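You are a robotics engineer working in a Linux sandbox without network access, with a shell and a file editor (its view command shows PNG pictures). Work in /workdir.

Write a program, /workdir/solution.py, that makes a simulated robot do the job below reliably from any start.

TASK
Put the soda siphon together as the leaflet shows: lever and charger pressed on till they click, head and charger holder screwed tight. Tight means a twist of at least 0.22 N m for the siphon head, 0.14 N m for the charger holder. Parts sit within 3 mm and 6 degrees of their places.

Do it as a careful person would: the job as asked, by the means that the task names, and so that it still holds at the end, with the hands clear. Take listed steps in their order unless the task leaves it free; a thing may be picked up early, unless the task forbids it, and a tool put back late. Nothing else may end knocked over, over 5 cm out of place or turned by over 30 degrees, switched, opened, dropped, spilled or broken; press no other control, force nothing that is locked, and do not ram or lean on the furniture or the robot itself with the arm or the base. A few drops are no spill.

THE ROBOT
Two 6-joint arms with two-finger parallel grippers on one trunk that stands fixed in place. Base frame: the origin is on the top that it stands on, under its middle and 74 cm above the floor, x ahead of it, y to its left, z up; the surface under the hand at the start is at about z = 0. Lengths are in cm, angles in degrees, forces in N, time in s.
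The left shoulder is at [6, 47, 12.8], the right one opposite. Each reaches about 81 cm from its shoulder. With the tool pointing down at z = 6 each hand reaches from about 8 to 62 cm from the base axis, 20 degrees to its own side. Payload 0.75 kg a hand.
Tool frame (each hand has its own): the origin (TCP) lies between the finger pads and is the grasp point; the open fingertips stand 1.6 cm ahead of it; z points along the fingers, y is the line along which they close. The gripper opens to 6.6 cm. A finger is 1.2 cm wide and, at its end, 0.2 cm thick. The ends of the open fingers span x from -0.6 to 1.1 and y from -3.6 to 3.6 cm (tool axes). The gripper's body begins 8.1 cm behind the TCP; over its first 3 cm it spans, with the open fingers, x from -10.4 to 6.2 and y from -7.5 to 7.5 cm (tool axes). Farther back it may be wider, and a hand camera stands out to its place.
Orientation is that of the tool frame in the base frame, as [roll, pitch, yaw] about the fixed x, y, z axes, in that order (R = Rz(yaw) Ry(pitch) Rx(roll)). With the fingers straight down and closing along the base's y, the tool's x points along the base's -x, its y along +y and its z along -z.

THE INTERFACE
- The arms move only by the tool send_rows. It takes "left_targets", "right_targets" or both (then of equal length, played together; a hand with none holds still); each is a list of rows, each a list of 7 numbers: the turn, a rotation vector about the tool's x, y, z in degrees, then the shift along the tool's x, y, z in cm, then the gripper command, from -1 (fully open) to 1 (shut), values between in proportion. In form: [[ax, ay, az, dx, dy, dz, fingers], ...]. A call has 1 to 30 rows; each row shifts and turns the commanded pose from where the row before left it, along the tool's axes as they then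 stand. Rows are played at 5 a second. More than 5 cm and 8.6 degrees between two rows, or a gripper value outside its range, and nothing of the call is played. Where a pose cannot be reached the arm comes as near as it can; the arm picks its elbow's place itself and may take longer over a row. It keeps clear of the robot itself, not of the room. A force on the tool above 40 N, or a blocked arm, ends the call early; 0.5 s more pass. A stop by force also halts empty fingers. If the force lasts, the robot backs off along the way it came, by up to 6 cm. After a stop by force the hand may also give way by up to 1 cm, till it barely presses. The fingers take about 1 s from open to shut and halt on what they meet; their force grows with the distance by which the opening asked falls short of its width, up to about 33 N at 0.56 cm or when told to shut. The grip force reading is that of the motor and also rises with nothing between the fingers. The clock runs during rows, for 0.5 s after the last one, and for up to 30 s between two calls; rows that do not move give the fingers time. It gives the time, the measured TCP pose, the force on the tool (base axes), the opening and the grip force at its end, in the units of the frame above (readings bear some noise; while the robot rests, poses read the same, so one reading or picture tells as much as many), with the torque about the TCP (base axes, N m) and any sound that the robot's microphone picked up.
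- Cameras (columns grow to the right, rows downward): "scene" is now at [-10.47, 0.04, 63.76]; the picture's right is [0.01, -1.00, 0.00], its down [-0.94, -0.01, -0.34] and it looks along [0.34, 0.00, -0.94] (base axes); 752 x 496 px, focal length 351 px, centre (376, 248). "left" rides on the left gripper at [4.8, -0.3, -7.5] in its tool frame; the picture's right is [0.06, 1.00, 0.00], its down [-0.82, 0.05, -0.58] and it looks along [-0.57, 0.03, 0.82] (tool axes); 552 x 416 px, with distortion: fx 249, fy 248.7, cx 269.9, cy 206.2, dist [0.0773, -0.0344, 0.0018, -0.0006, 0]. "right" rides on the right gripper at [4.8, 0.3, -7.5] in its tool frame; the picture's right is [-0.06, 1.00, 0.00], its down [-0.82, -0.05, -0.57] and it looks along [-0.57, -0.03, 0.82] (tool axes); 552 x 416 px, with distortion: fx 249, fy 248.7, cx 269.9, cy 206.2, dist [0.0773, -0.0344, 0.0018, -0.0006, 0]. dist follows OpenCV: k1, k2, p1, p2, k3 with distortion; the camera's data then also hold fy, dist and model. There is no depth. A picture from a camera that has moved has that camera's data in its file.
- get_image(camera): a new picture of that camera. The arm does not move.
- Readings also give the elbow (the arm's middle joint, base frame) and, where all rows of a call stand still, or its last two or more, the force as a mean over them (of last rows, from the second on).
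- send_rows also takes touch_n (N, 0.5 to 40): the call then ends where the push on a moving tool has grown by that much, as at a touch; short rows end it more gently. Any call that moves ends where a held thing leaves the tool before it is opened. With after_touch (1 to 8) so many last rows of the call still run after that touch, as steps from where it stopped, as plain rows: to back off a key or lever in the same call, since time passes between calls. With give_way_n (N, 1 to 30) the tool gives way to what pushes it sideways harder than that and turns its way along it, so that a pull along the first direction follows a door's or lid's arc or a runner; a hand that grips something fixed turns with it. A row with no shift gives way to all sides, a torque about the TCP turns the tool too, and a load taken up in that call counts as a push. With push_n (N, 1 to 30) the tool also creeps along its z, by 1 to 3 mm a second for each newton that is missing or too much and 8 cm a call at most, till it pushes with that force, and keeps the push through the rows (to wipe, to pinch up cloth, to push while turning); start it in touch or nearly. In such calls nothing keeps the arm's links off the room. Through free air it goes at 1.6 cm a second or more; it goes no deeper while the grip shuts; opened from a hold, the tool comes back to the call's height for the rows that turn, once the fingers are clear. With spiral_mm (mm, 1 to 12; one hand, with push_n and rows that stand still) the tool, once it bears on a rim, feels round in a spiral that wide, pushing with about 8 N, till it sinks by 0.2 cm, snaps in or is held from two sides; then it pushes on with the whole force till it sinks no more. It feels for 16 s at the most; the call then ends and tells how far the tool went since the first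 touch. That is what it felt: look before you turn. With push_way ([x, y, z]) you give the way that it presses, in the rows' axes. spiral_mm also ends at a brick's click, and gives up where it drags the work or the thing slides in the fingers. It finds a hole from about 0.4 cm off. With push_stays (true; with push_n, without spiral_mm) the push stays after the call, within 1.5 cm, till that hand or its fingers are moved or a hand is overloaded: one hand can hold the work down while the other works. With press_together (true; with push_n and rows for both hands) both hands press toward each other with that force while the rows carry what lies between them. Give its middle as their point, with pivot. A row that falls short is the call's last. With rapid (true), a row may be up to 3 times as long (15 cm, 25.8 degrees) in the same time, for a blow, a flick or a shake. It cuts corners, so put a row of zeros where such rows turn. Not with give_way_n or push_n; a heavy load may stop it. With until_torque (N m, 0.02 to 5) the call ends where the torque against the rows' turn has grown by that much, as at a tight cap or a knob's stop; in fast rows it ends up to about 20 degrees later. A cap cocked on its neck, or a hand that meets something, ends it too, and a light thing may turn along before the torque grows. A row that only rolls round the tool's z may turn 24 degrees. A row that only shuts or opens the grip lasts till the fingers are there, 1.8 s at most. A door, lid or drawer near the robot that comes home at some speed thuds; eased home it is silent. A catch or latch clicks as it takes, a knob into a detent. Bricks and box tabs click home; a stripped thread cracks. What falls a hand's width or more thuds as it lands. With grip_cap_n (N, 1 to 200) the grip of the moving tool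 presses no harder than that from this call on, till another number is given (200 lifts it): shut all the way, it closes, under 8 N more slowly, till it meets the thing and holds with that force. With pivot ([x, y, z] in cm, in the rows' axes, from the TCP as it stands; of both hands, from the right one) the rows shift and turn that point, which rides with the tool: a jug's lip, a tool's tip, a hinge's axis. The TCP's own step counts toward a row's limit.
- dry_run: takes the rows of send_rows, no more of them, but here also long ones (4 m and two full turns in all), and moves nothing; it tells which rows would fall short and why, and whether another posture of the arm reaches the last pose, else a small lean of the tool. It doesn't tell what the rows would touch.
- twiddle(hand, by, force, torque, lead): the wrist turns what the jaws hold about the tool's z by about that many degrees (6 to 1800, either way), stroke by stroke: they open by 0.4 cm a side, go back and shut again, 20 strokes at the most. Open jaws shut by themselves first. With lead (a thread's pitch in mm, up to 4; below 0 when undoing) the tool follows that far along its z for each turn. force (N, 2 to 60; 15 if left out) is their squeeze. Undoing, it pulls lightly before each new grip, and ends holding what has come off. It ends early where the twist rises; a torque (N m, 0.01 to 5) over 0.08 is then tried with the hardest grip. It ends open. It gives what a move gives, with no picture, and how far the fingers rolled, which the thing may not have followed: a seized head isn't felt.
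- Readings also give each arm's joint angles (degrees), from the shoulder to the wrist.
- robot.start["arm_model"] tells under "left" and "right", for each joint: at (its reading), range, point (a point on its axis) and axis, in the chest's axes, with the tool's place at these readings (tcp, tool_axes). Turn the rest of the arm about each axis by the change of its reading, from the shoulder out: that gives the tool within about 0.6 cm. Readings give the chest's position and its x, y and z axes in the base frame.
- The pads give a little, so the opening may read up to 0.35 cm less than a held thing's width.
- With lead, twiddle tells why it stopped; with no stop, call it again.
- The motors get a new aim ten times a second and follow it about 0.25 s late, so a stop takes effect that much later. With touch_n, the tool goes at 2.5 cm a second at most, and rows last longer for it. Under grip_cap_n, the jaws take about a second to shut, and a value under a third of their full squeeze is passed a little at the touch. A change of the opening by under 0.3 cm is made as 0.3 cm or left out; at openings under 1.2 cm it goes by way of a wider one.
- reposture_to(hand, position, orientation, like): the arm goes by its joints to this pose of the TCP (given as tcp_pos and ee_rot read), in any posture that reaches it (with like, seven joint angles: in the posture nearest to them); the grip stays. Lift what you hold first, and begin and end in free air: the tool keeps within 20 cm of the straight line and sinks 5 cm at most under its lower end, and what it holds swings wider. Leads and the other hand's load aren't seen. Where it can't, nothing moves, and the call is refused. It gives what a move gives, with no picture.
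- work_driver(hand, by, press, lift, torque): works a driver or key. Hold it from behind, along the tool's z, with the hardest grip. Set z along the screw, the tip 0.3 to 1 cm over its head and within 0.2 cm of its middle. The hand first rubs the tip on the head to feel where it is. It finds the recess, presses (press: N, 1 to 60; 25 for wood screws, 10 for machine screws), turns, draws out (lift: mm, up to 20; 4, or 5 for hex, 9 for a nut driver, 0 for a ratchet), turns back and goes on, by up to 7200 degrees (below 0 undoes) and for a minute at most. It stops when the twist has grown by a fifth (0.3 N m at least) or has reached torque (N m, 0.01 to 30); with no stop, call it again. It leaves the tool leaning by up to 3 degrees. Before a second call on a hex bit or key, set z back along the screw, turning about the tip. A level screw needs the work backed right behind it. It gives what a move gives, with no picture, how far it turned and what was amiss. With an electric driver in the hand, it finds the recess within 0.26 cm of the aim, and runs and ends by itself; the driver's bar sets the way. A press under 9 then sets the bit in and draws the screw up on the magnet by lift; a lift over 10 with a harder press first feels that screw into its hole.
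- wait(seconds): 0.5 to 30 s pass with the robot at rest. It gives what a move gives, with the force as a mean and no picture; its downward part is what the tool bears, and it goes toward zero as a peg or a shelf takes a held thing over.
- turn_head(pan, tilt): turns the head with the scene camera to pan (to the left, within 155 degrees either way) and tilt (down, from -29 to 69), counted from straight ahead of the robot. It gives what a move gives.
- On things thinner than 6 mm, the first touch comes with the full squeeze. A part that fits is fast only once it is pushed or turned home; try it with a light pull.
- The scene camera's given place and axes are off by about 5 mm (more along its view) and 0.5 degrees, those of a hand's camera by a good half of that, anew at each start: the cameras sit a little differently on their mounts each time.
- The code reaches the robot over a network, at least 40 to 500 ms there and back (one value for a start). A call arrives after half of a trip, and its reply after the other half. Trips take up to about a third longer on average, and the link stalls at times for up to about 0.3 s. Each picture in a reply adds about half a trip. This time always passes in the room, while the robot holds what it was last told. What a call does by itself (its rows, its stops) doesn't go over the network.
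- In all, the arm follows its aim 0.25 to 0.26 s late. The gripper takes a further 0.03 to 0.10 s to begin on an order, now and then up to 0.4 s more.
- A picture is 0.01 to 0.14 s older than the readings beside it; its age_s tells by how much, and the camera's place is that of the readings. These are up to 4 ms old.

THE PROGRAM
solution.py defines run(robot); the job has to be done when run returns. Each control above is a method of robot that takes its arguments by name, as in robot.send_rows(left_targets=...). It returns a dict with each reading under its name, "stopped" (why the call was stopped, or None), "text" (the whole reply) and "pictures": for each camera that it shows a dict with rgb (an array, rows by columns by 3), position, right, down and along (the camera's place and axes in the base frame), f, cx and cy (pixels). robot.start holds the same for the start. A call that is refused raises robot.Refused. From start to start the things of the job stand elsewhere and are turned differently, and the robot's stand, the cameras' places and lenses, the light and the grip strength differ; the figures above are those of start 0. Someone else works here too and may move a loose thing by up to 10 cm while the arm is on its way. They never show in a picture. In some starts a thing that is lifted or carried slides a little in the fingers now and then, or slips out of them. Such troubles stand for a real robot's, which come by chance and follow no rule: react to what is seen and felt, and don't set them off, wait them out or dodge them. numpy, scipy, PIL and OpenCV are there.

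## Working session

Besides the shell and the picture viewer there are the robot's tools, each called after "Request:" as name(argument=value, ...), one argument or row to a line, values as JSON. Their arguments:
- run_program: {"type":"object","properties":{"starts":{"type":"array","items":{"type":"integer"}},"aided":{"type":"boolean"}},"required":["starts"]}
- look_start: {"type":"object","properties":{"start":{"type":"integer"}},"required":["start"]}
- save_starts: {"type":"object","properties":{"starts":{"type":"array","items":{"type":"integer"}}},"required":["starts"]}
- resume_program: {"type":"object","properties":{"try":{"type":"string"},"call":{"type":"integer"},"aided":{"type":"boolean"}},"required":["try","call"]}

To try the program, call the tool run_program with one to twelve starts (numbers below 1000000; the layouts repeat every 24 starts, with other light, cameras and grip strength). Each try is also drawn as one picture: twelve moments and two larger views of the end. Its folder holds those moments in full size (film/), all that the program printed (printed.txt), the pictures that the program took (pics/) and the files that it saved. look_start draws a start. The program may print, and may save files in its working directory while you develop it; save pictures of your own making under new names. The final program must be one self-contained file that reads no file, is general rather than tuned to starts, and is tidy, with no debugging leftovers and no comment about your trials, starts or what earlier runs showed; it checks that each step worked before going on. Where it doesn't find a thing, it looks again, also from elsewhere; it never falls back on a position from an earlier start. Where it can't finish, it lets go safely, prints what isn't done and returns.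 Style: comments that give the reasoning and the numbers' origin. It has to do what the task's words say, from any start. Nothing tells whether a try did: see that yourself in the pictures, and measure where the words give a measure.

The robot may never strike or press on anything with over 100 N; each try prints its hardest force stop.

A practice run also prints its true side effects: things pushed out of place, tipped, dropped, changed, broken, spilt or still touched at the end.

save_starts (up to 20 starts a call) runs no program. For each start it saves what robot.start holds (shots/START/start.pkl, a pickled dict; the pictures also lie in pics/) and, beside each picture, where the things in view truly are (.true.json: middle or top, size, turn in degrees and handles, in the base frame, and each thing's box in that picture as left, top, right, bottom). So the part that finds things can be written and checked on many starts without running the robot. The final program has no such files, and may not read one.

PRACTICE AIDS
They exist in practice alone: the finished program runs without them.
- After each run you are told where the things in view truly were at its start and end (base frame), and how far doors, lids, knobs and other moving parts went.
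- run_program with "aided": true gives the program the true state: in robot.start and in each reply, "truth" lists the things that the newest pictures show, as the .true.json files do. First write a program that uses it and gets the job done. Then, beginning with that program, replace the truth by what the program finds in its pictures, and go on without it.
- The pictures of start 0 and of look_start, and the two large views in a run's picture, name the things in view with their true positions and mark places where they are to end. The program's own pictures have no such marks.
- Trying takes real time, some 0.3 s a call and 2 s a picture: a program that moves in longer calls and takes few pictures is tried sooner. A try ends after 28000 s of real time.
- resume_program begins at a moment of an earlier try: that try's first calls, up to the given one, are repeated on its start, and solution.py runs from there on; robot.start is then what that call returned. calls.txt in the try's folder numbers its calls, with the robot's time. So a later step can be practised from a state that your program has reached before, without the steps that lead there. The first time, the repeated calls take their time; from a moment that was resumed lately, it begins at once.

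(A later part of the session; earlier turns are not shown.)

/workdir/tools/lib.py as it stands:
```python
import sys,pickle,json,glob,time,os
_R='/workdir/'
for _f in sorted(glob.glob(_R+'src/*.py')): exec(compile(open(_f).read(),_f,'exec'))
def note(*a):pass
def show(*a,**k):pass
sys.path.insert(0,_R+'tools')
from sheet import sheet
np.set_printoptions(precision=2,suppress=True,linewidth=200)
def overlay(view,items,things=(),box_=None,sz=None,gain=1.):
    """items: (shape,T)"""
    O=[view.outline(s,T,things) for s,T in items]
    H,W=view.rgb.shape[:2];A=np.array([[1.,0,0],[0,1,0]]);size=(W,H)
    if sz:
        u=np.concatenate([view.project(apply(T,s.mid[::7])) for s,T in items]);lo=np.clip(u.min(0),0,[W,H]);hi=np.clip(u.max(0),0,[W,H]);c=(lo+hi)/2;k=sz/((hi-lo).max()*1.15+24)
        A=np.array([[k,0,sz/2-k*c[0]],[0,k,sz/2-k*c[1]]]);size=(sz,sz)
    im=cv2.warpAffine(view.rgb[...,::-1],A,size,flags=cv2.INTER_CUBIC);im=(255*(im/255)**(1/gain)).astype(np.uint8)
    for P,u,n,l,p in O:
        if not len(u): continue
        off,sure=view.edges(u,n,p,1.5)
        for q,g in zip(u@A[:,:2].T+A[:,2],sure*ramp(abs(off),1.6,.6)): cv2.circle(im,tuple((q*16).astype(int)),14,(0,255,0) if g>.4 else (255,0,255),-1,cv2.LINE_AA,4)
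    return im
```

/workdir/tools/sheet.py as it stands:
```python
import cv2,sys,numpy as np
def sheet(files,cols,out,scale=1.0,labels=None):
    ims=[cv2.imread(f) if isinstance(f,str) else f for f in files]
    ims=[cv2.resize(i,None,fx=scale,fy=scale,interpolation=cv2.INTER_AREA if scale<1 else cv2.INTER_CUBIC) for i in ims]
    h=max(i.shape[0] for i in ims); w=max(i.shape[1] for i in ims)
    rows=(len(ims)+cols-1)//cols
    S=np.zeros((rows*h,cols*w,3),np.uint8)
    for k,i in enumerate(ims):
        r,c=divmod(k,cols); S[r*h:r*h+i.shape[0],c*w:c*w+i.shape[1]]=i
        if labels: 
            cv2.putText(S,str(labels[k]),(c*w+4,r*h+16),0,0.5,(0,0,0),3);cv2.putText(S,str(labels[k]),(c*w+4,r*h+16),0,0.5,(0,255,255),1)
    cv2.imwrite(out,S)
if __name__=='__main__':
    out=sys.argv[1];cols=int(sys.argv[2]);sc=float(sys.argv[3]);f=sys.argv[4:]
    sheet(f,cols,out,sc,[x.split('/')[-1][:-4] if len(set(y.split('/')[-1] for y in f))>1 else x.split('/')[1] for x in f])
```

```bash
cd /workdir; cat tools/both.py; cat tools/lg.sh; cat tools/off.py; cat exp/dev.py; ls runs | tail -25
```

```text
"""usage: both.py run:first-last ... -> view/shown.png (the marked crops whose log lines are in that range of calls)"""
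import sys,pickle,cv2,numpy as np,re
out=[]
for a in sys.argv[1:]:
    run,r=a.split(':');lo,hi=int(r.split('-')[0]),int(r.split('-')[-1])
    ims=pickle.load(open(f'/workdir/runs/{run}/shown.pkl','rb'))
    if isinstance(ims[0],tuple): ks=[k for k,b in ims];ims=[b for k,b in ims]
    else:
        ks=[int(l.split()[0]) for l in open(f'/workdir/runs/{run}/log.txt') if re.match(r' *\d+ (sighted|seated|in hand)',l)]
        ks=[k for k in ks if k>56];ks=ks if len(ks)==len(ims) else ks+[9999]*len(ims)
    out+=[cv2.imdecode(b,1) for k,b in zip(ks,ims) if lo<=k<=hi]
cols=min(8,len(out));out+=[out[0]*0]*(-len(out)%cols)
cv2.imwrite('/workdir/view/shown.png',np.vstack([np.hstack(out[i:i+cols]) for i in range(0,len(out),cols)]))
#!/bin/bash
# lg.sh run first last [all]
f=/workdir/runs/$1/log.txt
if [ -n "$4" ]; then p="^$"; else p="   creep\|   twist\|   review\|SAVE\|TEXT"; fi
grep -v "^      \[" $f | awk -v a=${2:-0} -v b=${3:-99999} '$1>=a && $1<=b' | grep -v "$p" | sed 's/  */ /g; s/\[ /[/g; s/ \]/]/g; s/\b0\.\([0-9]\)/.\1/g' | cut -c1-170
import sys;sys.path.insert(0,'/workdir/tools')
from lib import *
_n,_s=note,show
exec(open('/workdir/exp/dev.py').read());note,show=_n,_s
class Dummy: pass
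def state(path): return load(Dummy(),'/workdir/runs/'+path)
class Replay:
    """gives back the recorded replies in order"""
    class Refused(Exception): pass
    def __init__(s,d,first=0):
        s.C=pickle.load(open(f'/workdir/runs/{d}/calls.pkl','rb'));s.k=first;s.start=s.C[first][2]
    def __getattr__(s,n):
        def g(**k):
            s.k+=1;assert s.C[s.k][0]==n,(s.k,n,s.C[s.k][0]);return s.C[s.k][2]
        return g
def at(job,d,k):
    """put the job's arms where they were at recorded call k, and take that picture if it is one"""
    R=Replay(d,k-1);job.robot=R
    for a in job.arms: a.robot=R;a.read([c[2] for c in R.C[:k+1] if 'left_tcp_pos' in c[2]][-1])
    if R.C[k][0]=='get_image':
        c=R.C[k][1]['camera'];return job.look(None if c=='scene' else job.arms[c=='right'])


import pickle, os, traceback
np.set_printoptions(precision=2, suppress=True, linewidth=200)
LOG, SHOWN, REC = [], [], []


def note(*a):
    with open("log.txt", "a") as f:
        f.write(f"{len(REC[0].calls) + REC[0].base - 1 if REC else 0:3d} " + " ".join(f"{x:.2f}" if isinstance(x, float) else str(x) for x in a) + "\n")


def show(view, name, T, things=(), wanted=True, sz=200):
    if not wanted: return
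    shape = SHAPES[name]
    held, view.held = view.held, [h for h in view.held if h[0] is not shape]
    P, u, n, l, p = view.outline(shape, T, things)
    view.held = held
    H, W = view.rgb.shape[:2]
    w = u if len(u) > 5 and name != "bottle" else view.project(apply(T, shape.mid[shape.mid[:, 2] > shape.mid[:, 2].max() - 3]))
    lo, hi = np.clip(w.min(0), 0, [W, H]), np.clip(w.max(0), 0, [W, H])
    c, k = (lo + hi) / 2, sz / ((hi - lo).max() * 1.3 + 30)
    A = np.array([[k, 0, sz / 2 - k * c[0]], [0, k, sz / 2 - k * c[1]]])
    im = cv2.warpAffine(view.rgb[..., ::-1], A, (sz, sz), flags=cv2.INTER_CUBIC)
    if len(u):
        off, sure = view.edges(u, n, p, 1.5)
        for q, g in zip(u @ A[:, :2].T + A[:, 2], sure * ramp(abs(off), 1.6, .6)):
            cv2.circle(im, tuple((q * 16).astype(int)), 12, (0, 255, 0) if g > .4 else (255, 0, 255), -1, cv2.LINE_AA, 4)
    label = f"{len(REC[0].calls) + REC[0].base - 1 if REC else 0} {name}"
    cv2.putText(im, label, (3, 13), 0, 0.45, (0, 0, 0), 3); cv2.putText(im, label, (3, 13), 0, 0.45, (0, 255, 255), 1)
    SHOWN.append((int(label.split()[0]), cv2.imencode('.jpg', im)[1]))


class Rec:
    def __init__(s, robot):
        s._r = robot; s.start = robot.start; s.Refused = robot.Refused; s.calls = [0]; s.base = 0; REC[:] = [s]
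        s.f = open('stream.pkl', 'wb'); pickle.dump(('start', {}, robot.start), s.f)

    def __getattr__(s, n):
        f = getattr(s._r, n)
        def g(**k):
            r = f(**k); s.calls.append(0); pickle.dump((n, k, r), s.f)
            odd = [l for l in r.get("text", "").split("\n") if l and not l.startswith(("time", "left", "right", "chest", "head pan", "picture"))]
            if odd and n != "get_image":
                note("TEXT", odd, [k for k in r if not k.startswith(("time", "left", "right", "chest", "head pan", "picture", "text", "stopped"))])
            return r
        return g

    def dump(s):
        s.f.close()
        with open('stream.pkl', 'rb') as f:
            pickle.dump([pickle.load(f) for _ in s.calls], open('calls.pkl', 'wb'))
        os.remove('stream.pkl')
        pickle.dump(SHOWN, open('shown.pkl', 'wb'))


def save(job, tag):
    n = len(REC[0].calls) + REC[0].base - 1
    note("SAVE", tag)
    state = {k: v for k, v in job.__dict__.items() if k not in ("robot", "arms")}
    state = {k: ("ARM", v.hand) if isinstance(v, Arm) else v for k, v in state.items()}
    pickle.dump((n, state, [{k: tuple(v) if isinstance(v, Grip) else v for k, v in a.__dict__.items() if k not in ("robot", "other")} for a in job.arms]), open(f"state_{tag}.pkl", "wb"))


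def load(robot, path, call=None):
    n, state, arms = pickle.load(open(path, "rb"))
    job = Job.__new__(Job)
    job.robot, job.arms = robot, tuple(Arm.__new__(Arm) for _ in arms)
    for a, d, o in zip(job.arms, arms, job.arms[::-1]):
        a.__dict__.update({'readings': 1, **d}, robot=robot, other=o)
        a.grasp = a.grasp and Grip(*a.grasp)
    for a in job.arms: a.sounds = state.get("sounds", [])
    job.__dict__.update({k: job.arms[v[1] == "right"] if isinstance(v, tuple) and len(v) == 2 and isinstance(v[0], str) and v[0] == "ARM" else v for k, v in state.items()})
    robot.base = call or n
    if call:
        for a in job.arms:
            a.read(robot.start)
            a.aim, a.readings = a.felt_aim(), 1
    return job


main = run


def run(robot):
    robot = Rec(robot)
    try:
        main(robot)
    except Exception:
        note(traceback.format_exc())
        print(traceback.format_exc()[-400:])
    finally:
        robot.dump()
035_start4
036_start24
036_start25
036_start26
036_start27
036_start28
036_start29
036_start30
036_start31
036_start32
036_start33
036_start34
036_start35
037_start24
037_start25
037_start26
037_start27
037_start28
037_start29
037_start30
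037_start31
037_start32
037_start33
038_start24
038_start25
```

```bash
cd /workdir; cat tools/mock.py; cat tools/t_job.py; cat tools/pp.py; cat tools/build.sh; cat src/h_calib.py
```

```text
"""kinematic stand-in for the robot: checks rows, plays them ideally"""
from lib import *
class Mock:
    class Refused(Exception): pass
    def __init__(s,start,verbose=False):
        s.start=start;s.t=0;s.n=0;s.q={h:np.delete(start[h+'_joint angles'],2) for h in SIDE};s.w={h:6.6 for h in SIDE}
        s.A={h:type('A',(),{'hand':h}) for h in SIDE}
        s.qc={h:s.q[h]+Arm.lag(s.A[h],s.q[h],0) for h in SIDE};s.cmd={h:forward(s.qc[h],h) for h in SIDE};s.trace=[];s.pics=0
        s.job=None;s.last=None;s.on={h:None for h in SIDE};s.togo={'head':1100+360*np.random.rand(),'holder':1065};s.pushes=0;s.twist=0
    def reply(s,**more):
        r={'stopped':None,'text':'','time':s.t}
        for h in SIDE:
            q=s.q[h];T=forward(q,h);axes,links=lever_arms(q,h)
            eff=((0,.3,0,0,0,0)-(s.qc[h]-q-Arm.lag(s.A[h],q,0)))/COMPLIANCE
            w=np.linalg.lstsq(np.c_[np.cross(axes,links[4,:3,3]-links[:6,:3,3])/100,axes],eff,rcond=None)[0]
            if s.on[h] in s.togo and s.on[h] in s.job.fitted: w[5]=.08+max(0,-s.togo[s.on[h]])*.05*(abs(s.qc[h][5]-q[5])>.1)
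            r.update({h+'_tcp_pos':list(T[:3,3]),h+'_ee_rot':list(Rotation.from_matrix(T[:3,:3]).as_euler('xyz',degrees=True)),h+'_joint angles':list(np.insert(q,2,0)),h+'_gripper_width':s.w[h],h+'_torque':list(w[3:]),h+'_force':list(w[:3]),h+'_grasp_force':0})
        r.update(more);return r
    def send_rows(s,**k):
        s.n+=1
        for h in SIDE:
            rows=k.get(h+'_targets')
            if not rows: continue
            assert len(rows)<=30
            s.t+=1
            for r in rows:
                assert norm(r[:3])<=8.6 and norm(r[3:6])<=5 and abs(r[6])<=1,r
                s.cmd[h]=s.cmd[h]@pose(r[3:6],rot(r[:3]));c=[backward(s.cmd[h],h,b) for b in(1,-1)];q=min(c,key=lambda q:abs(q-s.qc[h]).max())
                old=s.q[h];s.t+=.2
                if abs(q[4])>3: assert abs(q-s.qc[h]).max()<30,(h,q,s.qc[h]);s.qc[h]=q
                lag=lambda sl:Arm.lag(s.A[h],s.qc[h],sl)
                if not(s.pushes and abs(q-old).max()<12): s.q[h]=np.clip(s.q[h],s.qc[h]-lag(1),s.qc[h]-lag(-1))
                want=(1-r[6])*3.3
                if want>.1: s.on[h]=None
                elif s.job and s.w[h]>.1 and not s.on[h]:
                    p=forward(s.q[h],h)[:3,3]
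                    d={n:distance(placed(n,T),p[None])[0] for n,T in s.job.things.items() if n in GRIPS and not(n in s.job.fitted[:-1])}
                    n=min(d,key=d.get)
                    if d['bottle']<.3 and s.w[h]>4.4 and p[2]<11 or (d['bottle']<1.2 and abs(s.w[h]-GRIPS['bottle'].width-SLACK)<.05): n='bottle'
                    if d[n]<1.3: s.on[h]=n;s.w[h]=6 if n=='bottle' and p[2]<11 else (s.last.width if s.last and n not in s.job.fitted else GRIPS[n].width)-.1
                if not s.on[h]: s.w[h]=want
                if s.job: s.check(h)
                if s.on[h] in s.togo and s.on[h] in s.job.fitted:
                    s.togo[s.on[h]]+=SIDE[h]*(s.q[h][5]-old[5])
                    if 'until_torque' in k and s.togo[s.on[h]]<-1: return s.reply(stopped='the torque grew')
        return s.reply()
    def check(s,h): pass
    def turn_head(s,**k): return s.reply()
    def wait(s,**k): return s.reply()
    def get_image(s,camera):
        s.pics+=1;p=dict(s.start['pictures'][camera])
        if camera!='scene':
            T=forward(s.q[camera],camera)@inv(forward(np.delete(s.start[camera+'_joint angles'],2),camera))@given_pose(p);p.update(position=T[:3,3],right=T[:3,0],down=T[:3,1],along=T[:3,2])
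        return {'pictures':{camera:p}}
"""the whole job on the stand-in, with perception replaced by the model"""
import sys;sys.path.insert(0,'/workdir/tools')
import lib
from lib import *
from mock import Mock
L=pickle.load(open('/workdir/view/layouts.pkl','rb'))
LOG=[]
def note(*a): LOG.append(" ".join(f"{x:.2f}" if isinstance(x,float) else str(x) for x in a))
lib.note=note;lib.save=lambda *a:None;lib.flank=lambda v,f:np.zeros(3);lib.print=lambda *a:None
_fit=lib.fit
lib.fit=lambda shape,T,*a,**k:(T,.8)
class J(Job):
    def review(self): pass
    def wedge(self,arm): return True
    def take(self,name,plan): self.robot.last=plan.grip;return super().take(name,plan)
    def press(self,name):
        arm=self.steady();self.reach_down(arm,name);self.sounds.append('snap');self.leave(arm,name);self.listen();self.park(arm)
def one(a):
    s,seed,moved=a;np.random.seed(s*100+seed);LOG.clear();t=time.time()
    m=Mock(pickle.load(open(f'/workdir/shots/{s}/start.pkl','rb')));j=J(m);j.things=dict(L[s]);m.job=j
    flip=j.things['leaflet'][0,3]<0
    j.table=(GRID[...,0]<21 if flip else GRID[...,0]>-9)
    for a in j.arms:
        a.q=m.q[a.hand]=a.joints(pose((27,44*SIDE[a.hand],29),aimed(-20*SIDE[a.hand],0)),1);a.aim=m.qc[a.hand]=a.q+a.lag(a.q);m.cmd[a.hand]=forward(a.aim,a.hand)
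    for a in j.arms: a.read(m.reply())
    if moved:
        for n in np.random.choice(list(GRIPS),moved,replace=False):
            if n=='dip tube': continue
            sp,room=j.free_spots(n);sp=sp[norm(sp-j.things[n][:3,3],axis=1)<10]
            j.things[n]=pose(sp[np.random.randint(len(sp))],rot(np.random.uniform(0,360)*Z))@RESTS[n][0]
    try: j.assemble();j.finish()
    except Exception:
        import traceback;note('EXC',traceback.format_exc())
    open(f'/workdir/view/mock{s}.txt','w').write("\n".join(LOG))
    out=f'{s:2d} {"OK " if not list(j.steps_left()) else "BAD"} {time.time()-t:3.0f}s calls {m.n} pics {m.pics} T {m.t:.0f} '
    for l in LOG:
        w=l.split()
        if w[0]=='take': k=3 if w[2]=='tube' else 2;out+=f'{w[1][:3]}:{w[k+1][0]}{float(w[k]):.0f} '
        if w[0]=='move': out+='MOVE'+l[l.index('['):].replace(' ',',').replace(',,',',')[:-1].rsplit(',',1)[0]+' '
        if w[0]=='relay': out+='RELAY '
        if w[0]=='steady': out+=f'H:{w[2][0]}{float(w[1]):.0f} '
        if w[0] in('SETBACK','EXC'): out+='\n     !'+l[-300:]+' '
    return out
if __name__=='__main__':
    from multiprocessing import Pool
    seed,moved=int(sys.argv[1]),int(sys.argv[2])
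    for o in Pool(2).imap(one,[(int(s),seed,moved) for s in sys.argv[3:] or range(24)]): print(o,flush=True)
"""usage: pp.py scale cols run:call[,call|a-b] ... -> view/p.png"""
import sys,pickle
sys.path.insert(0,'/workdir/tools')
from sheet import sheet
ims,labs=[],[]
for a in sys.argv[3:]:
    d,ks=a.split(':');base=int(d.split('@')[1]) if '@' in d else 0;d=d.split('@')[0];C=pickle.load(open(f'/workdir/runs/{d}/calls.pkl','rb'))
    for r in ks.split(','):
        for k in range(int(r.split('-')[0]),int(r.split('-')[-1])+1):
            if C[k-base][0]=='get_image':
                import cv2
                ims.append(cv2.resize(list(C[k-base][2]['pictures'].values())[0]['rgb'][...,::-1].copy(),(552,416)));labs.append(f'{d[-2:]}:{k}')
sheet(ims,int(sys.argv[2]),'/workdir/view/p.png',float(sys.argv[1]),labs)
#!/bin/bash
# usage: build.sh [extra files]
cd /workdir; cat src/*.py "$@" > solution.py; python3 -m py_compile solution.py && wc -l solution.py


# ---------------------------------------------------------------- calibration

def features(view):
    """Corner-like spots of the picture, away from the fingers: their rays and their (root) SIFT descriptions."""
    grey = cv2.cvtColor(view.rgb, cv2.COLOR_RGB2GRAY)
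    spots, looks = cv2.SIFT_create(2000, contrastThreshold=0.012, enable_precise_upscale=True).detectAndCompute(grey, None)
    rays = view.bearings(np.array([spot.pt for spot in spots]))
    keep = np.ones(len(rays), bool)
    if view.arm:
        local = inv(view.tool) @ view.camera
        keep = ~view.fingers.hides(local[:3, 3], apply(local, 40 * rays))
    return rays[keep], np.sqrt(looks / (looks.sum(1, keepdims=True) + 1e-6))[keep]


class Calibration:
    """Finds the errors of both arms and of the head's camera from the pictures alone. The two rays to one spot in
    two pictures must meet, and the parts must stand on the table. x holds the errors, then the parts' steps."""

    def __init__(self, arms, views):
        self.arms, self.views, self.outlines = arms, views, []
        found, pairs = [features(view) for view in views], []
        for i, (rays, looks) in enumerate(found):
            for j, (rays2, looks2) in enumerate(found[:i]):
                if norm(views[i].eye - views[j].eye) > 4:
                    alike = looks @ looks2.T
                    k, best = np.arange(len(alike)), alike.argmax(1)
                    mutual, first = alike.argmax(0)[best] == k, alike[k, best]
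                    alike[k, best] = 0
                    good = mutual & (1 - first < 0.6 * (1 - alike.max(1)))
                    pairs.append((np.full(good.sum(), i), np.full(good.sum(), j), rays[good], rays2[best[good]]))
        self.pairs = list(map(np.concatenate, zip(*pairs)))
        self.stiffness = np.r_[SPREAD, SPREAD, [0.6] * 6, [2, 2, 9] * len(MARKS)] ** -2.0
        self.x = 0 * self.stiffness
        self.solve((30, 20, 10, 5, 3, 2, 1, 0.7, 0.5, 0.5, 0.5))

    def place(self, x):
        """Put the cameras where x has them."""
        self.arms[0].errors, self.arms[1].errors, self.head = x[:24], x[24:48], x[48:54]
        for arm in self.arms:
            own = [view for view in self.views if view.arm is arm]
            for view, camera in zip(own, arm.camera(np.array([view.q for view in own]))):
                view.camera = camera
        for view in self.views:
            view.camera = view.camera if view.arm else nudge(view.given, self.head)

    def misses(self, x):
        """In pixels: of the pairs of rays, then of the parts' edges."""
        self.place(x)
        cameras, (i, j, a, b) = np.array([view.camera for view in self.views]), self.pairs
        u, w = np.einsum("nij,nj->ni", cameras[i, :3, :3], a), np.einsum("nij,nj->ni", cameras[j, :3, :3], b)
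        base = cameras[i, :3, 3] - cameras[j, :3, 3]
        across = np.cross(base, u)
        out = [250 * (across * w).sum(1) / np.hypot(norm(across, axis=1), norm(np.cross(base, w), axis=1))]
        for view, k, points, pivot, pixels, normals in self.outlines:
            dx, dy, yaw = x[54:].reshape(-1, 3)[k]
            moved = points + (dx, dy, 0) + np.radians(yaw) * np.cross(Z, points - pivot)
            out.append(((view.project(moved) - pixels) * normals).sum(1))
        return np.concatenate(out)

    def solve(self, widths):
        for pixels in widths:  # false matches drop out as this shrinks
            miss = self.misses(self.x)
            J = np.array([(self.misses(self.x + 1e-4 * d) - miss) / 1e-4 for d in np.eye(len(self.x))]).T
            weight = 0.3 / (pixels * (1 + (miss / pixels / 1.5) ** 2)) ** 2
            self.x = self.x - np.linalg.solve(J.T @ (J * weight[:, None]) + np.diag(self.stiffness),
                                              J.T @ (weight * miss) + self.stiffness * self.x)
        self.place(self.x)
        for view in self.views:
            if view.arm:
                view.locate()

    def ground(self, things):
        """Add the outlines of these parts; each is first slid to where it fits best in its own picture."""
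        self.outlines, self.x[54:] = [], 0
        shifts = np.mgrid[-8:9, -8:9].reshape(2, -1).T
        for k, name in enumerate(MARKS):
            for view in self.views if name in things else ():
                points, pixels, normals, length, paints = view.outline(
                    SHAPES[name], things[name], [thing for thing in things.items() if thing[0] != name])
                if length.sum() > 40:
                    pixels = pixels + shifts[(length @ view.contrast(pixels[:, None] + shifts, normals, paints)).argmax()]
                    off, sure = view.edges(pixels, normals, paints, 1.5)
                    keep = np.nonzero(sure > 0.6)[0]
                    if len(keep) > 0.45 * len(sure):
                        keep = keep[::len(keep) // 16 + 1]
                        drop = RESTS[name][0][2, 3] - things[name][2, 3]
                        self.outlines.append((view, k, points[keep] + drop * Z, things[name][:3, 3],
                                              (pixels + off[:, None] * normals)[keep], normals[keep]))
        self.solve((6, 3, 1.5, 0.8, 0.5, 0.5))
```

```bash
cd /workdir; export OMP_NUM_THREADS=1 OPENBLAS_NUM_THREADS=1; tools/lg.sh 037_start27 190 230; echo; tools/lg.sh 037_start33 232 262; python3 tools/both.py 037_start27:195-212 037_start33:236-250; python3 tools/pp.py 1 2 037_start27:208 037_start33:246
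```

```text
190 in hand gasket .66 .72 [-.02 -.01 .14 .01 .51 .01]
190 vantages [[.0, 2.5, .0], [2.5, -2.5, -2.5]] [165.52 164.28]
192 in hand gasket .70 .72 [-.05 -.01 .11 .02 -.78 .01]
194 in hand gasket .72 .72 [-.05 -.01 .1 .02 -.87 .02]
195 sighted dip tube .54 [-.08 -.2 -.17 0. -0. -0.]
207 lowered gasket [0. 0. 0.] .53 [.08 .08 .53 1.35 -.4 -.05]
208 in hand gasket .26 .62 [-.09 -.01 -.44 .21 -27.64 -0.]
208 SETBACK the right arm cannot reach along that line
212 in hand gasket .77 .85 [-.01 -0. -.01 .01 -1.49 0.]
220 sighted gasket .91 [.04 .03 .2 -0. 0. -0.]
222 STEP place gasket 470.90
222 take gasket 2.12 left [78.51 29.53 76.7 11.73 76.13 76.87] [.13 0. -.99] (0, 0, .45)
225 sighted gasket .93 [0. .1 .18 -0. 0. -0.]
227 sighted gasket .96 [0. 0. -.03 -0. 0. -0.]

232 sighted dip tube .63 [-0. -.01 .02 0. -0. -0.]
245 lowered gasket [0. 0. 0.] .47 [.01 -.01 .47 1.73 -.38 .19]
246 in hand gasket .35 .72 [.04 .01 -.62 .03 -26.95 .01]
246 SETBACK the right arm cannot reach along that line
251 STEP place gasket 539.60
254 in hand gasket .90 .91 [-0. .01 -.03 .13 -4.01 .04]
254 vantages [[2.5, 2.5, -2.5], [2.5, -2.5, -2.5]] [168.68 167.44]
256 in hand gasket .85 .86 [.01 .01 -.05 -.04 -1.65 -.01]
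258 in hand gasket .86 .86 [-.01 -0. .01 .07 -.78 .02]
259 sighted dip tube .64 [-.02 .08 -.01 0. 0. 0.]
```

View /workdir/view/shown.png

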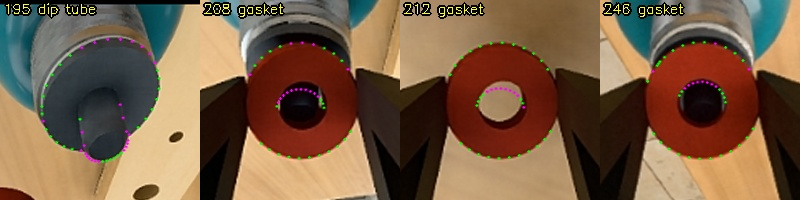

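View /workdir/view/p.png

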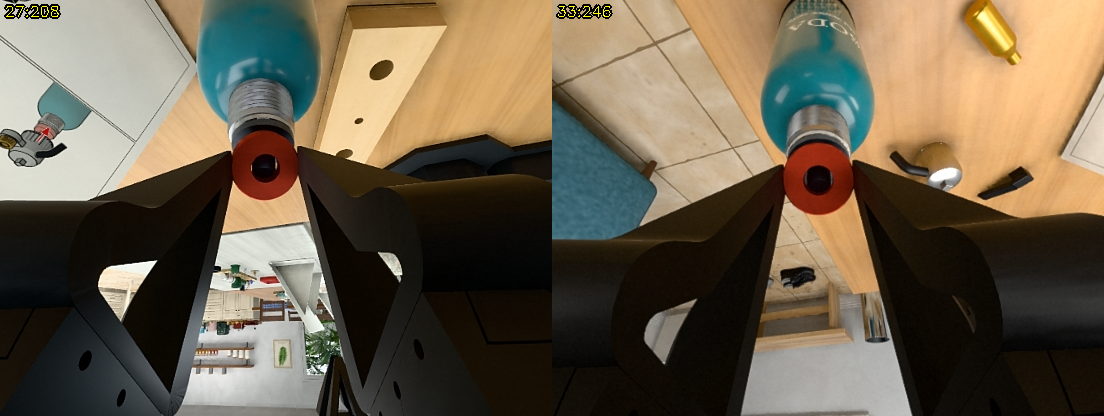

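```bash
cd /workdir; for s in 33 32; do grep -n "STEP screw holder" -A400 runs/037_start$s/log.txt | grep "twist\|reach down\|grip\|SETB" | sed 's/  */ /g' | cut -c1-110 | tail -22; echo; done; for s in 24 25 26 27 28 29 30 31 32 33; do echo $s; grep "lowered lever\|lowered dip\|lowered gasket" runs/037_start$s/log.txt | sed 's/  */ /g' | awk '{printf "%s ", $3} {for(i=4;i<=NF;i++) if ($i ~ /\]$/) {print $(i+1); break}}' | tr '\n' ';'; echo; done
```

```text
607-736 twist 49.74 0.23 -0.14 [18.95 5.92 24.08] 2.57
608-737 twist 48.34 0.24 -0.18 [18.95 5.92 24.08] 2.57
609-738 twist 46.73 0.28 -0.20 [18.96 5.91 24.08] 2.57
610-739 twist 45.33 0.29 -0.19 [18.97 5.91 24.08] 2.57
611-740 twist 44.13 0.27 -0.20 [18.97 5.92 24.08] 2.57
612-741 twist 42.83 0.25 -0.22 [18.97 5.91 24.08] 2.57
613-742 twist 41.03 0.29 -0.23 [18.97 5.92 24.08] 2.57
614-743 twist 39.62 0.25 -0.19 [18.98 5.9 24.08] 2.57
615-744 twist 38.12 0.28 -0.19 [18.99 5.9 24.07] 2.57
616-745 twist 36.52 0.27 -0.23 [19. 5.89 24.06] 2.57
617-746 twist 35.01 0.22 -0.18 [19. 5.89 24.05] 2.57
618-747 twist 32.80 0.10 -0.13 [19.03 5.9 24.05] 2.54
619-748 twist 31.61 0.18 -0.20 [19.03 5.88 24.04] 2.51
620-749 twist 30.61 0.28 -0.24 [19.03 5.89 24.04] 2.51
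621-750 twist 29.14 0.28 -0.24 [19.04 5.88 24.02] 2.51
622-751 twist 27.61 0.31 -0.27 [19.04 5.88 24.02] 2.51
623-752 twist 26.30 0.30 -0.25 [19.04 5.87 24.02] 2.51
624-753 twist 24.80 0.31 -0.29 [19.04 5.87 24.02] 2.51
625-754 twist 23.41 0.38 -0.32 [19.04 5.88 24.02] 2.51
626-755 twist 22.20 0.48 -0.35 [19.05 5.87 24.01] 2.51
627-756 twist 20.94 0.46 -0.36 [19.05 5.88 24.01] 2.51
628-757 twist 19.60 0.55 -0.42 [19.06 5.89 24. ] 2.54

449-531 reach down holder left 1.40 325.00 [ 78.27 10.85 66.01 0.74 105.33 160.04]
457-540 grip holder 2.57 32.80
458-542 twist 50.42 0.08 -0.08 [13.98 7.28 24.16] 2.57
459-543 twist -57.47 0.04 -0.06 [14. 7.29 24.11] 2.57
460-544 twist -165.55 0.08 -0.06 [13.95 7.24 24.05] 2.57
461-547 reach down holder left 1.33 325.00 [ 78.05 10.41 66.63 0.74 105.16 158.52]
468-557 grip holder 2.56 33.20
469-559 twist 51.10 0.08 -0.09 [14. 7.23 24.26] 2.56
470-560 twist -57.25 0.06 -0.02 [14.02 7.23 24.23] 2.56
471-561 twist -165.31 0.02 -0.05 [14.04 7.24 24.14] 2.56
472-564 reach down holder left 1.33 325.00 [ 78.05 10.37 66.69 0.74 105.14 158.66]
480-575 grip holder 2.50 32.90
481-577 twist 50.72 0.06 -0.08 [13.92 7.24 24.19] 2.50
482-578 twist -57.17 0.04 -0.03 [13.93 7.24 24.15] 2.50
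483-579 twist -165.51 0.08 -0.07 [13.94 7.2 24.09] 2.50
484-582 reach down holder left 1.33 325.00 [ 78.1 10.36 66.69 0.74 105.14 158.6 ]
491-592 grip holder 2.56 33.50
492-594 twist 50.83 0.17 -0.07 [13.93 7.25 24.2 ] 2.54
494-595 twist 31.53 0.21 -0.14 [13.92 7.2 24.19] 2.56
495-596 twist 32.13 0.24 -0.21 [13.9 7.2 24.2] 2.54
496-597 twist 31.53 0.58 -0.32 [13.91 7.19 24.2 ] 2.54

24
dip 13.03;dip 0.11;gasket 0.25;
25
dip 13.58;dip 13.59;dip 13.57;dip 13.60;dip 13.60;dip 13.61;dip 12.84;dip 0.16;gasket 0.08;lever 0.22;
26
dip 13.05;dip 0.06;gasket 0.24;lever 0.83;lever 0.83;lever 0.83;lever 0.85;lever 0.73;lever 0.82;lever 0.83;lever 0.93;lever 0.92;lever 0.94;lever 0.94;lever 0.93;lever 0.94;lever 0.91;lever 0.22;
27
dip 13.11;dip 0.21;gasket 0.53;gasket 0.18;lever 0.12;
28
dip 13.09;dip 0.18;gasket 0.20;
29
dip 13.65;dip 13.68;dip 13.65;dip 13.66;dip 13.64;dip 13.66;dip 13.63;dip 13.72;dip 13.73;dip 13.72;dip 13.71;dip 13.68;dip 13.74;dip 12.99;dip 0.22;gasket 0.25;lever 1.21;lever 1.17;lever 1.26;lever 1.21;lever 1.27;lever 0.69;lever 1.29;lever 1.23;lever 1.15;lever 1.22;lever 1.22;lever 1.22;lever 1.02;lever 1.23;lever 0.22;
30

31
dip 12.96;dip 0.11;gasket 0.20;lever 0.86;lever 0.88;lever 0.14;
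32
dip 13.04;dip 0.15;gasket 0.23;lever 0.88;lever 0.90;lever 0.80;lever 0.90;lever 0.21;
33
dip 13.72;dip 13.71;dip 13.73;dip 13.72;dip 13.72;dip 13.71;dip 13.75;dip 13.06;dip 0.13;gasket 0.47;gasket 1.59;gasket 1.60;gasket 0.24;lever 1.05;lever 1.05;lever 0.97;lever 1.04;lever 1.01;lever 1.02;lever 0.19;
```

```bash
cd /workdir; ls runs/037_start33; grep -n "STEP screw holder" -A400 runs/037_start33/log.txt | grep "twist\|reach down\|grip\|SETB\|sighted\|short" | sed 's/  */ /g' | cut -c1-110 | head -50; tools/lg.sh 037_start33 560 660 | grep -v push | cut -c1-150 | tail -32
```

```text
calls.pkl
calls.txt
film
film.png
log.txt
pics
printed.txt
shown.pkl
solution.py
state_10_0.pkl
state_10_1.pkl
state_11_0.pkl
state_1_0.pkl
state_2_0.pkl
state_2_1.pkl
state_3_0.pkl
state_4_0.pkl
state_5_0.pkl
state_6_0.pkl
state_7_0.pkl
state_8_0.pkl
state_9_0.pkl
state_9_1.pkl
561-670 reach down holder left 1.73 325.00 [ 73.38 17.33 56.31 -2.69 106.83 158.99]
562-672 sighted head 0.60 [-0.03 0.23 0.01 -0. -0. -1.57]
567-677 short 0.01 [18.96 5.85 24.17] [15.75 7.07 14.1 ]
568-678 grip holder 2.51 32.40
569-680 twist 49.90 0.06 -0.19 [18.89 5.85 24.02] 2.51
570-681 twist -58.10 0.05 -0.08 [19.1 5.9 23.97] 2.51
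571-682 twist -166.37 0.02 0.04 [19.03 5.71 23.91] 2.51
572-685 reach down holder left 1.59 325.00 [ 73.41 16.93 56.92 -2.69 106.63 157.45]
573-689 sighted head 0.67 [-0.02 0.04 -0.04 0. -0. 0.26]
579-695 short 0.04 [18.96 5.91 24.19] [15.73 7.11 14.06]
580-696 grip holder 2.57 31.90
581-698 twist 50.00 0.09 -0.08 [18.96 5.9 24.14] 2.57
582-699 twist -58.48 0.05 -0.07 [18.99 5.9 24.09] 2.54
583-700 twist -166.51 0.03 -0.07 [19. 5.84 24.04] 2.54
584-703 reach down holder left 1.58 325.00 [ 73.4 16.79 57.12 -2.69 106.56 157.71]
585-707 sighted head 0.62 [-0.01 0.02 -0.04 0. -0. 0.06]
590-712 short 0.03 [18.97 5.96 24.19] [15.72 7.14 14.01]
591-713 grip holder 2.57 32.10
592-715 twist 49.72 0.03 -0.01 [19. 5.93 24.14] 2.57
593-716 twist -58.28 0.04 -0.08 [18.96 5.9 24.08] 2.57
594-717 twist -166.61 0.07 -0.07 [18.98 5.9 24.02] 2.57
595-720 reach down holder left 1.57 325.00 [ 73.4 16.72 57.23 -2.69 106.52 157.77]
596-724 sighted head 0.60 [-0. -0. 0.02 -0. 0. -0.08]
605-733 short 0.00 [18.97 5.91 24.16] [15.72 7.13 14.03]
606-734 grip holder 2.57 31.70
607-736 twist 49.74 0.23 -0.14 [18.95 5.92 24.08] 2.57
608-737 twist 48.34 0.24 -0.18 [18.95 5.92 24.08] 2.57
609-738 twist 46.73 0.28 -0.20 [18.96 5.91 24.08] 2.57
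610-739 twist 45.33 0.29 -0.19 [18.97 5.91 24.08] 2.57
611-740 twist 44.13 0.27 -0.20 [18.97 5.92 24.08] 2.57
612-741 twist 42.83 0.25 -0.22 [18.97 5.91 24.08] 2.57
613-742 twist 41.03 0.29 -0.23 [18.97 5.92 24.08] 2.57
614-743 twist 39.62 0.25 -0.19 [18.98 5.9 24.08] 2.57
615-744 twist 38.12 0.28 -0.19 [18.99 5.9 24.07] 2.57
616-745 twist 36.52 0.27 -0.23 [19. 5.89 24.06] 2.57
617-746 twist 35.01 0.22 -0.18 [19. 5.89 24.05] 2.57
618-747 twist 32.80 0.10 -0.13 [19.03 5.9 24.05] 2.54
619-748 twist 31.61 0.18 -0.20 [19.03 5.88 24.04] 2.51
620-749 twist 30.61 0.28 -0.24 [19.03 5.89 24.04] 2.51
621-750 twist 29.14 0.28 -0.24 [19.04 5.88 24.02] 2.51
622-751 twist 27.61 0.31 -0.27 [19.04 5.88 24.02] 2.51
623-752 twist 26.30 0.30 -0.25 [19.04 5.87 24.02] 2.51
624-753 twist 24.80 0.31 -0.29 [19.04 5.87 24.02] 2.51
625-754 twist 23.41 0.38 -0.32 [19.04 5.88 24.02] 2.51
626-755 twist 22.20 0.48 -0.35 [19.05 5.87 24.01] 2.51
627-756 twist 20.94 0.46 -0.36 [19.05 5.88 24.01] 2.51
628-757 twist 19.60 0.55 -0.42 [19.06 5.89 24. ] 2.54
562 wedge 12 12.45 [19.72 6.21 21.63] [-.67 2.1 -.02] []
566 seated charger .83 [.02 .05 .61 .51 1.01 -0.]
568 STEP press charger 1216.00
568 reach down charger left .51 .00 [73.75 17.72 56.69 -2.69 106.07 -35.62]
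570 sighted head .51 [-.01 .08 -.06 -0. 0. -.01]
577 short -.12 [18.82 5.38 23.48] [15.69 6.84 14.11]
578 grip charger 1.64 32.00
591 STEP place holder 1256.60
595 relay holder 11.48 [4.9 21.6 1.36]
595 take holder 4.18 left [78.99 40.62 58.75 8.51 91.14 -41.39] [-.97 .25 -.07] (0, 0, 4.6)
598 sighted holder .64 [-.04 .05 -.08 0. -0. .29]
600 sighted holder .65 [-0. -.01 .01 0. -0. -.01]
606 grip holder 2.51 31.90
610 in hand holder .90 .95 [.17 -.02 -.65 .06 6.39 1.05]
620 sighted holder .91 [.12 .07 -.03 0. -0. -.54]
622 STEP place holder 1340.50
622 take holder 2.64 left [69.23 -6.64 130.32 12.91 63.4 -119.1] [.97 0. -.26] (0, 0, 4.6)
625 sighted holder .78 [-.13 -.01 -.02 -0. 0. -.13]
627 sighted holder .79 [.01 0. .03 -0. 0. .04]
633 grip holder 2.51 32.00
637 in hand holder .59 .58 [.09 -.1 .01 -.08 -.14 -.05]
637 vantages [[.0, 2.5, .0], [.0, -2.5, .0]] [214.15 198.95]
639 in hand holder .62 .62 [.03 -.01 -.02 0. -.19 .07]
641 in hand holder .60 .60 [0. 0. .01 -.01 .6 .04]
642 sighted head .70 [.09 0. -.02 0. 0. -.01]
642 charger top .60 [-.02 .02 .02 .36 -.17 0.]
648 lowered holder [0. 0. 0.] 5.54 [.04 .07 5.54 .34 -.17 .11]
649 in hand holder .59 .59 [0. -0. -.01 -.01 -.57 -.01]
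653 lowered holder [0. 0. 0.] .64 [.02 .07 .64 .44 0. -.03]
657 seated holder .56 [.09 -.08 .33 -.02 1.08 0.]
660 STEP screw holder 1413.70
660 steady 1.76 right [79.01 26.55 135.12 .84 -71.19 -1.63]
```

```bash
cd /workdir; export OMP_NUM_THREADS=1 OPENBLAS_NUM_THREADS=1; for s in 25 26 27 29 31 32 33; do echo == $s; a=$(grep "STEP place lever" runs/037_start$s/log.txt | head -1 | awk '{print $1}'); b=$(grep "STEP press lever" runs/037_start$s/log.txt | head -1 | awk '{print $1}'); tools/lg.sh 037_start$s $a $b | grep -v "vantages\|grip\|STEP" | sed 's/lowered lever/L/; s/in hand lever/H/' | cut -c1-100; done
```

```text
== 25
392 relay lever 8.01 [9.75 -6. 0.]
392 take lever 1.06 right [72.11 -13.88 136.85 9.53 59.42 61.46] [.13 -0. -.99] (0, 0, .8)
394 sighted lever .79 [0. -.03 -.12 -0. 0. -.17]
396 sighted lever .79 [.03 0. -.04 -0. -0. -0.]
406 H .62 .62 [-.05 .05 -.02 -.18 -.23 -.11]
415 sighted lever .77 [-.12 -.02 -.13 0. 0. -.31]
417 take lever 2.12 left [85.87 39.15 60.74 -1.75 82.01 86.53] [-0. -0. -1.] (0, 0, .8)
420 sighted lever .74 [.06 .08 .04 -0. -0. .31]
422 sighted lever .70 [.01 -.01 .04 -0. -0. .03]
430 H .68 .68 [-.06 -.03 -.06 .24 -.27 .2]
432 H .71 .73 [.04 -.01 -.11 0. .85 -.08]
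434 H .62 .61 [.02 0. -.04 -.07 .25 .06]
435 sighted head .84 [.16 .11 .01 0. 0. .55]
442 L [0. 0. 0.] .22 [0. -.02 .22 -.22 -.21 .02]
443 H .54 .50 [0. -0. .01 .01 -.08 .03]
447 seated lever .70 [0. -.02 -.12 -.52 4.57 -.08]
449 steady 1.88 right [71.11 27.45 131.25 -7.59 -70.46 7.82]
== 26
359 take lever 2.50 left [76.02 40.85 59.12 -8.37 68.6 26.1] [-.26 -0. -.97] (0, 0, .8)
362 sighted lever .76 [-0. .08 .02 0. 0. .29]
364 sighted lever .77 [-0. .01 .03 0. 0. -.05]
374 H .33 .28 [.04 -.06 .11 .43 -.81 .67]
376 H .37 .38 [-.02 -.03 -0. .18 .14 -.14]
378 H .32 .33 [0. -.02 -.05 .18 .48 -.18]
379 sighted head .73 [-.01 .04 -.01 -0. -0. -3.38]
383 L [0. 0. 0.] .83 [.04 -.04 .83 -.1 .1 .52]
390 L [-.14 -.06 0.] .83 [-.18 .01 .83 -1.14 -.19 -.09]
394 L [.14 .06 0.] .83 [.13 .05 .83 .09 .34 .22]
399 L [.05 -.12 0.] .85 [0. -.2 .85 -.37 .25 -.14]
405 L [-.05 .12 0.] .73 [-.09 .07 .73 -.62 .03 .07]
411 L [-.28 -.11 0.] .82 [-.26 -.1 .82 -.9 -.21 .04]
417 L [.28 .11 0.] .83 [.31 .12 .83 -.74 -.3 .56]
417 SETBACK the lever does not go in
425 H .27 .30 [-.04 .02 -.06 -.07 .96 -.08]
427 H .32 .33 [-.01 .01 -.06 -.14 .58 -.26]
429 H .33 .33 [.03 -.01 -.03 .02 0. -.16]
430 sighted head .76 [-.01 -.02 -.02 -0. -0. -.13]
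434 L [0. 0. 0.] .93 [0. -.05 .93 -.09 -0. .4]
438 L [-.14 -.05 0.] .92 [-.08 -.09 .92 .13 .16 .03]
444 L [.14 .05 0.] .94 [.17 0. .94 -.91 -.11 .51]
450 L [.04 -.12 0.] .94 [-.02 -.07 .94 -1.1 -.22 .12]
455 L [-.04 .12 0.] .93 [.03 -0. .93 -.56 .04 .11]
462 L [-.28 -.1 0.] .94 [-.28 -.09 .94 -1.25 -.32 -.01]
467 L [.28 .1 0.] .91 [.33 .06 .91 -.31 -.26 .23]
467 SETBACK the lever does not go in
471 H .65 .64 [.02 0. -.04 -.2 .32 -.13]
480 sighted lever .76 [-.02 -.11 0. 0. -0. .3]
483 take lever 2.19 left [65.2 33.72 70.37 -1.48 77.93 94.46] [0. 0. -1.] (0, 0, .8)
485 sighted lever .90 [-.02 -.04 .17 0. 0. -.21]
487 sighted lever .90 [-.03 -.01 .06 -0. 0. .06]
494 H .77 .79 [-.07 -.08 .06 -.27 .11 -.29]
496 H .79 .79 [-0. -.01 .02 .03 .54 .09]
498 H .76 .77 [-0. -0. -0. .07 -.25 .09]
499 sighted head .76 [.02 -.02 .01 0. 0. .32]
510 L [0. 0. 0.] .22 [-.01 -0. .22 -.83 -.05 .04]
511 H .74 .74 [.01 0. .01 -.01 .27 0.]
515 seated lever .93 [.06 -.02 -.04 -.43 -1.86 -.61]
517 steady 1.99 right [69.66 27.35 133.72 -34.05 -72.85 14.09]
== 27
424 relay lever 8.18 [11.55 -4.88 0.]
424 take lever 1.13 right [52.52 -19.13 141.29 -3.07 58.93 104.38] [-0. -0. -1.] (0, 0, .8)
426 sighted lever .94 [.04 .03 .12 0. -0. -.13]
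428 sighted lever .91 [-0. .01 .02 0. -0. .05]
437 H .74 .74 [.14 -0. -.03 -.09 1.99 -.03]
446 sighted lever .87 [-.07 .05 .14 -0. 0. -.04]
448 take lever 2.47 left [79.41 33.57 69.69 11.37 75.11 -72.05] [-.13 -0. -.99] (0, 0, .8)
451 sighted lever .73 [.1 .11 -.11 0. -0. -.07]
453 sighted lever .75 [-.02 -.01 -.08 0. -0. -.01]
462 H .74 .77 [.06 -.08 -.04 .19 .2 -.29]
464 H .76 .76 [.02 -.01 -.04 .08 .14 -.15]
466 H .68 .69 [.01 -.01 -.02 .17 .12 -.11]
467 sighted head .75 [.06 .02 -.05 -0. 0. -.15]
476 L [0. 0. 0.] .12 [-.02 -.02 .12 -.84 -.34 -.22]
477 H .60 .61 [.01 -0. -.01 .01 .03 .03]
481 seated lever .69 [-.02 -0. .23 .67 1.16 -.14]
483 steady 2.21 right [58.69 31.44 118.03 -39.64 -63.57 14.01]
== 29
479 take lever 2.18 right [96.53 -25.88 147.33 -4.08 65.36 .62] [.13 0. -.99] (0, 0, .8)
481 sighted lever .75 [.03 -.14 .08 0. 0. -.21]
483 sighted lever .81 [-.01 .17 -.12 -0. 0. -.14]
492 H .38 .28 [.07 -.03 -.1 -.13 -1.23 .26]
494 H .36 .48 [-.32 .04 -.17 .32 -18.2 -.76]
496 H .38 .35 [-.01 0. -.01 -.15 -.48 .23]
497 sighted head .73 [-.04 -.01 -.05 0. 0. -.26]
501 L [0. 0. 0.] 1.21 [.01 -.03 1.21 .26 -.25 -.14]
505 L [-.14 .06 0.] 1.17 [-.08 .08 1.17 -.03 -.32 -.09]
509 L [.14 -.06 0.] 1.26 [.11 -.07 1.26 .29 -.15 .36]
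513 L [-.06 -.12 0.] 1.21 [-.01 -.1 1.21 .23 -.36 -.14]
516 L [.06 .12 0.] 1.27 [.17 .05 1.27 -.06 -.15 -.11]
522 L [-.27 .13 0.] .69 [-.24 .1 .69 .49 -.19 .31]
526 L [.27 -.13 0.] 1.29 [.33 -.16 1.29 .12 -.5 -.29]
526 SETBACK the lever does not go in
532 H .42 .39 [-.1 .03 .13 .13 -.74 .02]
534 H .42 .31 [-.01 .05 .05 .1 .69 -.2]
536 H .39 .36 [-.01 -.01 .01 -.23 -.08 .42]
537 sighted head .73 [.03 0. -.04 -0. 0. .33]
543 L [0. 0. 0.] 1.23 [-0. -.03 1.23 1.05 -.19 .02]
550 L [-.14 .06 0.] 1.15 [-.13 .01 1.15 1.19 -.33 -.16]
556 L [.14 -.06 0.] 1.22 [.09 -.11 1.22 1.32 -.34 -.05]
560 L [-.06 -.12 0.] 1.22 [-.02 -.02 1.22 .88 -.27 -.08]
565 L [.06 .12 0.] 1.22 [.03 .1 1.22 1.14 -.36 .11]
572 L [-.27 .13 0.] 1.02 [-.32 .09 1.02 1.18 -.16 .24]
578 L [.27 -.13 0.] 1.23 [.32 -.18 1.23 1.06 -.63 -.31]
578 SETBACK the lever does not go in
582 H .39 .48 [.32 -0. .14 -.06 1.02 -.38]
591 sighted lever .93 [-.34 .35 -.06 -0. -0. -.03]
593 take lever 2.66 right [73.76 -11.24 134.49 -4.46 55.94 130.58] [0. 0. -1.] (0, 0, .8)
595 sighted lever .89 [.02 .04 .04 0. 0. .01]
597 sighted lever .90 [-0. -.01 -.02 0. 0. .06]
605 H .65 .68 [-.07 -.01 .01 .05 -2.2 -.31]
607 H .71 .71 [-.05 -.01 .04 .11 -.8 .06]
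609 H .71 .71 [-0. -0. .01 .09 .08 .02]
610 sighted head .79 [0. -.01 .07 0. 0. .37]
616 L [0. 0. 0.] .22 [-.02 -0. .22 -.18 .02 -.26]
617 H .60 .53 [.01 -0. -.02 .07 -.07 .03]
621 seated lever .72 [-.1 .04 .16 .23 -.16 .32]
623 reach down lever right .36 .00 [72.97 13.99 65.8 -4.4 99.43 -85.93]
== 31
357 take lever 4.39 left [61.51 39.2 61.86 8.59 93.04 -153.75] [-.26 -0. -.97] (0, 0, .8)
360 sighted lever .71 [0. .03 -.06 -0. -0. .22]
362 sighted lever .66 [.02 -.01 .03 0. -0. .05]
371 H .56 .55 [.24 .01 -.03 -.14 .04 -.25]
373 H .57 .58 [.04 -0. -.09 -.05 .41 -.01]
375 H .47 .48 [.02 -0. -.04 .05 .08 0.]
376 sighted head .84 [.12 -.06 -0. -0. -0. -3.33]
380 L [0. 0. 0.] .86 [.02 -0. .86 .07 .27 -.16]
386 L [-.08 .12 0.] .88 [-.13 .14 .88 -.96 .07 -.34]
392 L [.08 -.12 0.] .14 [.11 -.13 .14 .23 -.03 .22]
393 H .48 .44 [.01 0. -.01 -.03 .23 -.15]
397 seated lever .60 [.03 -.06 -.06 -2.1 -2.53 .15]
400 reach down lever left .34 .00 [83.75 8.83 72.45 1.62 99.5 23.91]
== 32
345 take lever 3.64 left [60.75 31.35 76.73 16.12 70.11 103.09] [.26 0. -.97] (0, 0, .8)
347 sighted lever .89 [-.01 .09 .12 -0. -0. -.44]
349 sighted lever .92 [-.01 -0. .03 0. -0. .1]
360 H .82 .85 [.03 -.07 -0. -.13 1.2 -.55]
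362 H .80 .81 [0. -0. .01 .02 .3 .03]
364 H .87 .87 [0. -0. -.01 -.01 .02 .02]
365 sighted head .55 [.02 .03 -.03 0. -0. -2.54]
372 L [0. 0. 0.] .88 [.01 .01 .88 -1.01 -.23 .1]
377 L [.06 -.14 0.] .90 [.05 -.1 .9 -.69 .03 .01]
383 L [-.06 .14 0.] .80 [-.11 .11 .8 -.84 .1 .01]
388 L [.12 .05 0.] .90 [.13 .07 .9 -.34 -.1 .16]
395 L [-.12 -.05 0.] .21 [-.13 -.02 .21 .33 .2 -.33]
396 H .88 .91 [-.01 -0. .01 -.04 -.09 .07]
400 seated lever .88 [.02 -.05 .08 -5.84 -1.05 -.05]
402 reach down lever left .34 .00 [82.79 11.73 69.06 .75 101.46 14.25]
== 33
447 take lever 2.84 left [117.31 -27.49 147.82 .94 53.2 -23.11] [-.13 0. -.99] (0, 0, .8)
449 sighted lever .85 [.02 -.03 .12 0. -0. .3]
451 sighted lever .84 [.02 .04 .03 0. -0. .04]
460 H .63 .65 [.09 -.08 -.01 -.27 1.08 -.25]
462 H .28 .34 [.02 -.01 -.02 -.08 .45 -.02]
464 H .54 .55 [.02 -.02 -.01 -.12 .38 .2]
465 sighted head .66 [-.17 -.15 .07 0. -0. -.17]
472 L [0. 0. 0.] 1.05 [.01 .01 1.05 -1.29 -.38 -.24]
477 L [-.05 -.14 0.] 1.05 [-.09 -.17 1.05 -.68 -.29 .03]
482 L [.05 .14 0.] .97 [.08 .13 .97 -.31 .04 .07]
486 L [.12 -.04 0.] 1.04 [.12 -.1 1.04 -.52 .01 .07]
492 L [-.12 .04 0.] 1.01 [-.16 .05 1.01 -.94 -.15 .26]
496 L [-.1 -.28 0.] 1.02 [-.06 -.31 1.02 -.27 -.19 -.14]
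505 L [.1 .28 0.] .19 [.06 .24 .19 -.92 -.2 .3]
506 H .64 .68 [-.05 .01 .02 .06 -.04 -.05]
510 seated lever .77 [.09 .12 .18 -.81 1.25 -.48]
512 reach down lever left .35 .00 [77.64 12.6 67.26 -2.68 100.62 -31.55]
```

```bash
cd /workdir; export OMP_NUM_THREADS=1 OPENBLAS_NUM_THREADS=1; python3 tools/both.py 037_start26:374-378 037_start26:471-471 037_start29:492-496 037_start29:582-582 037_start31:371-376 037_start33:460-465 037_start32:360-365 037_start25:430-435
```

```text
(no output)
```

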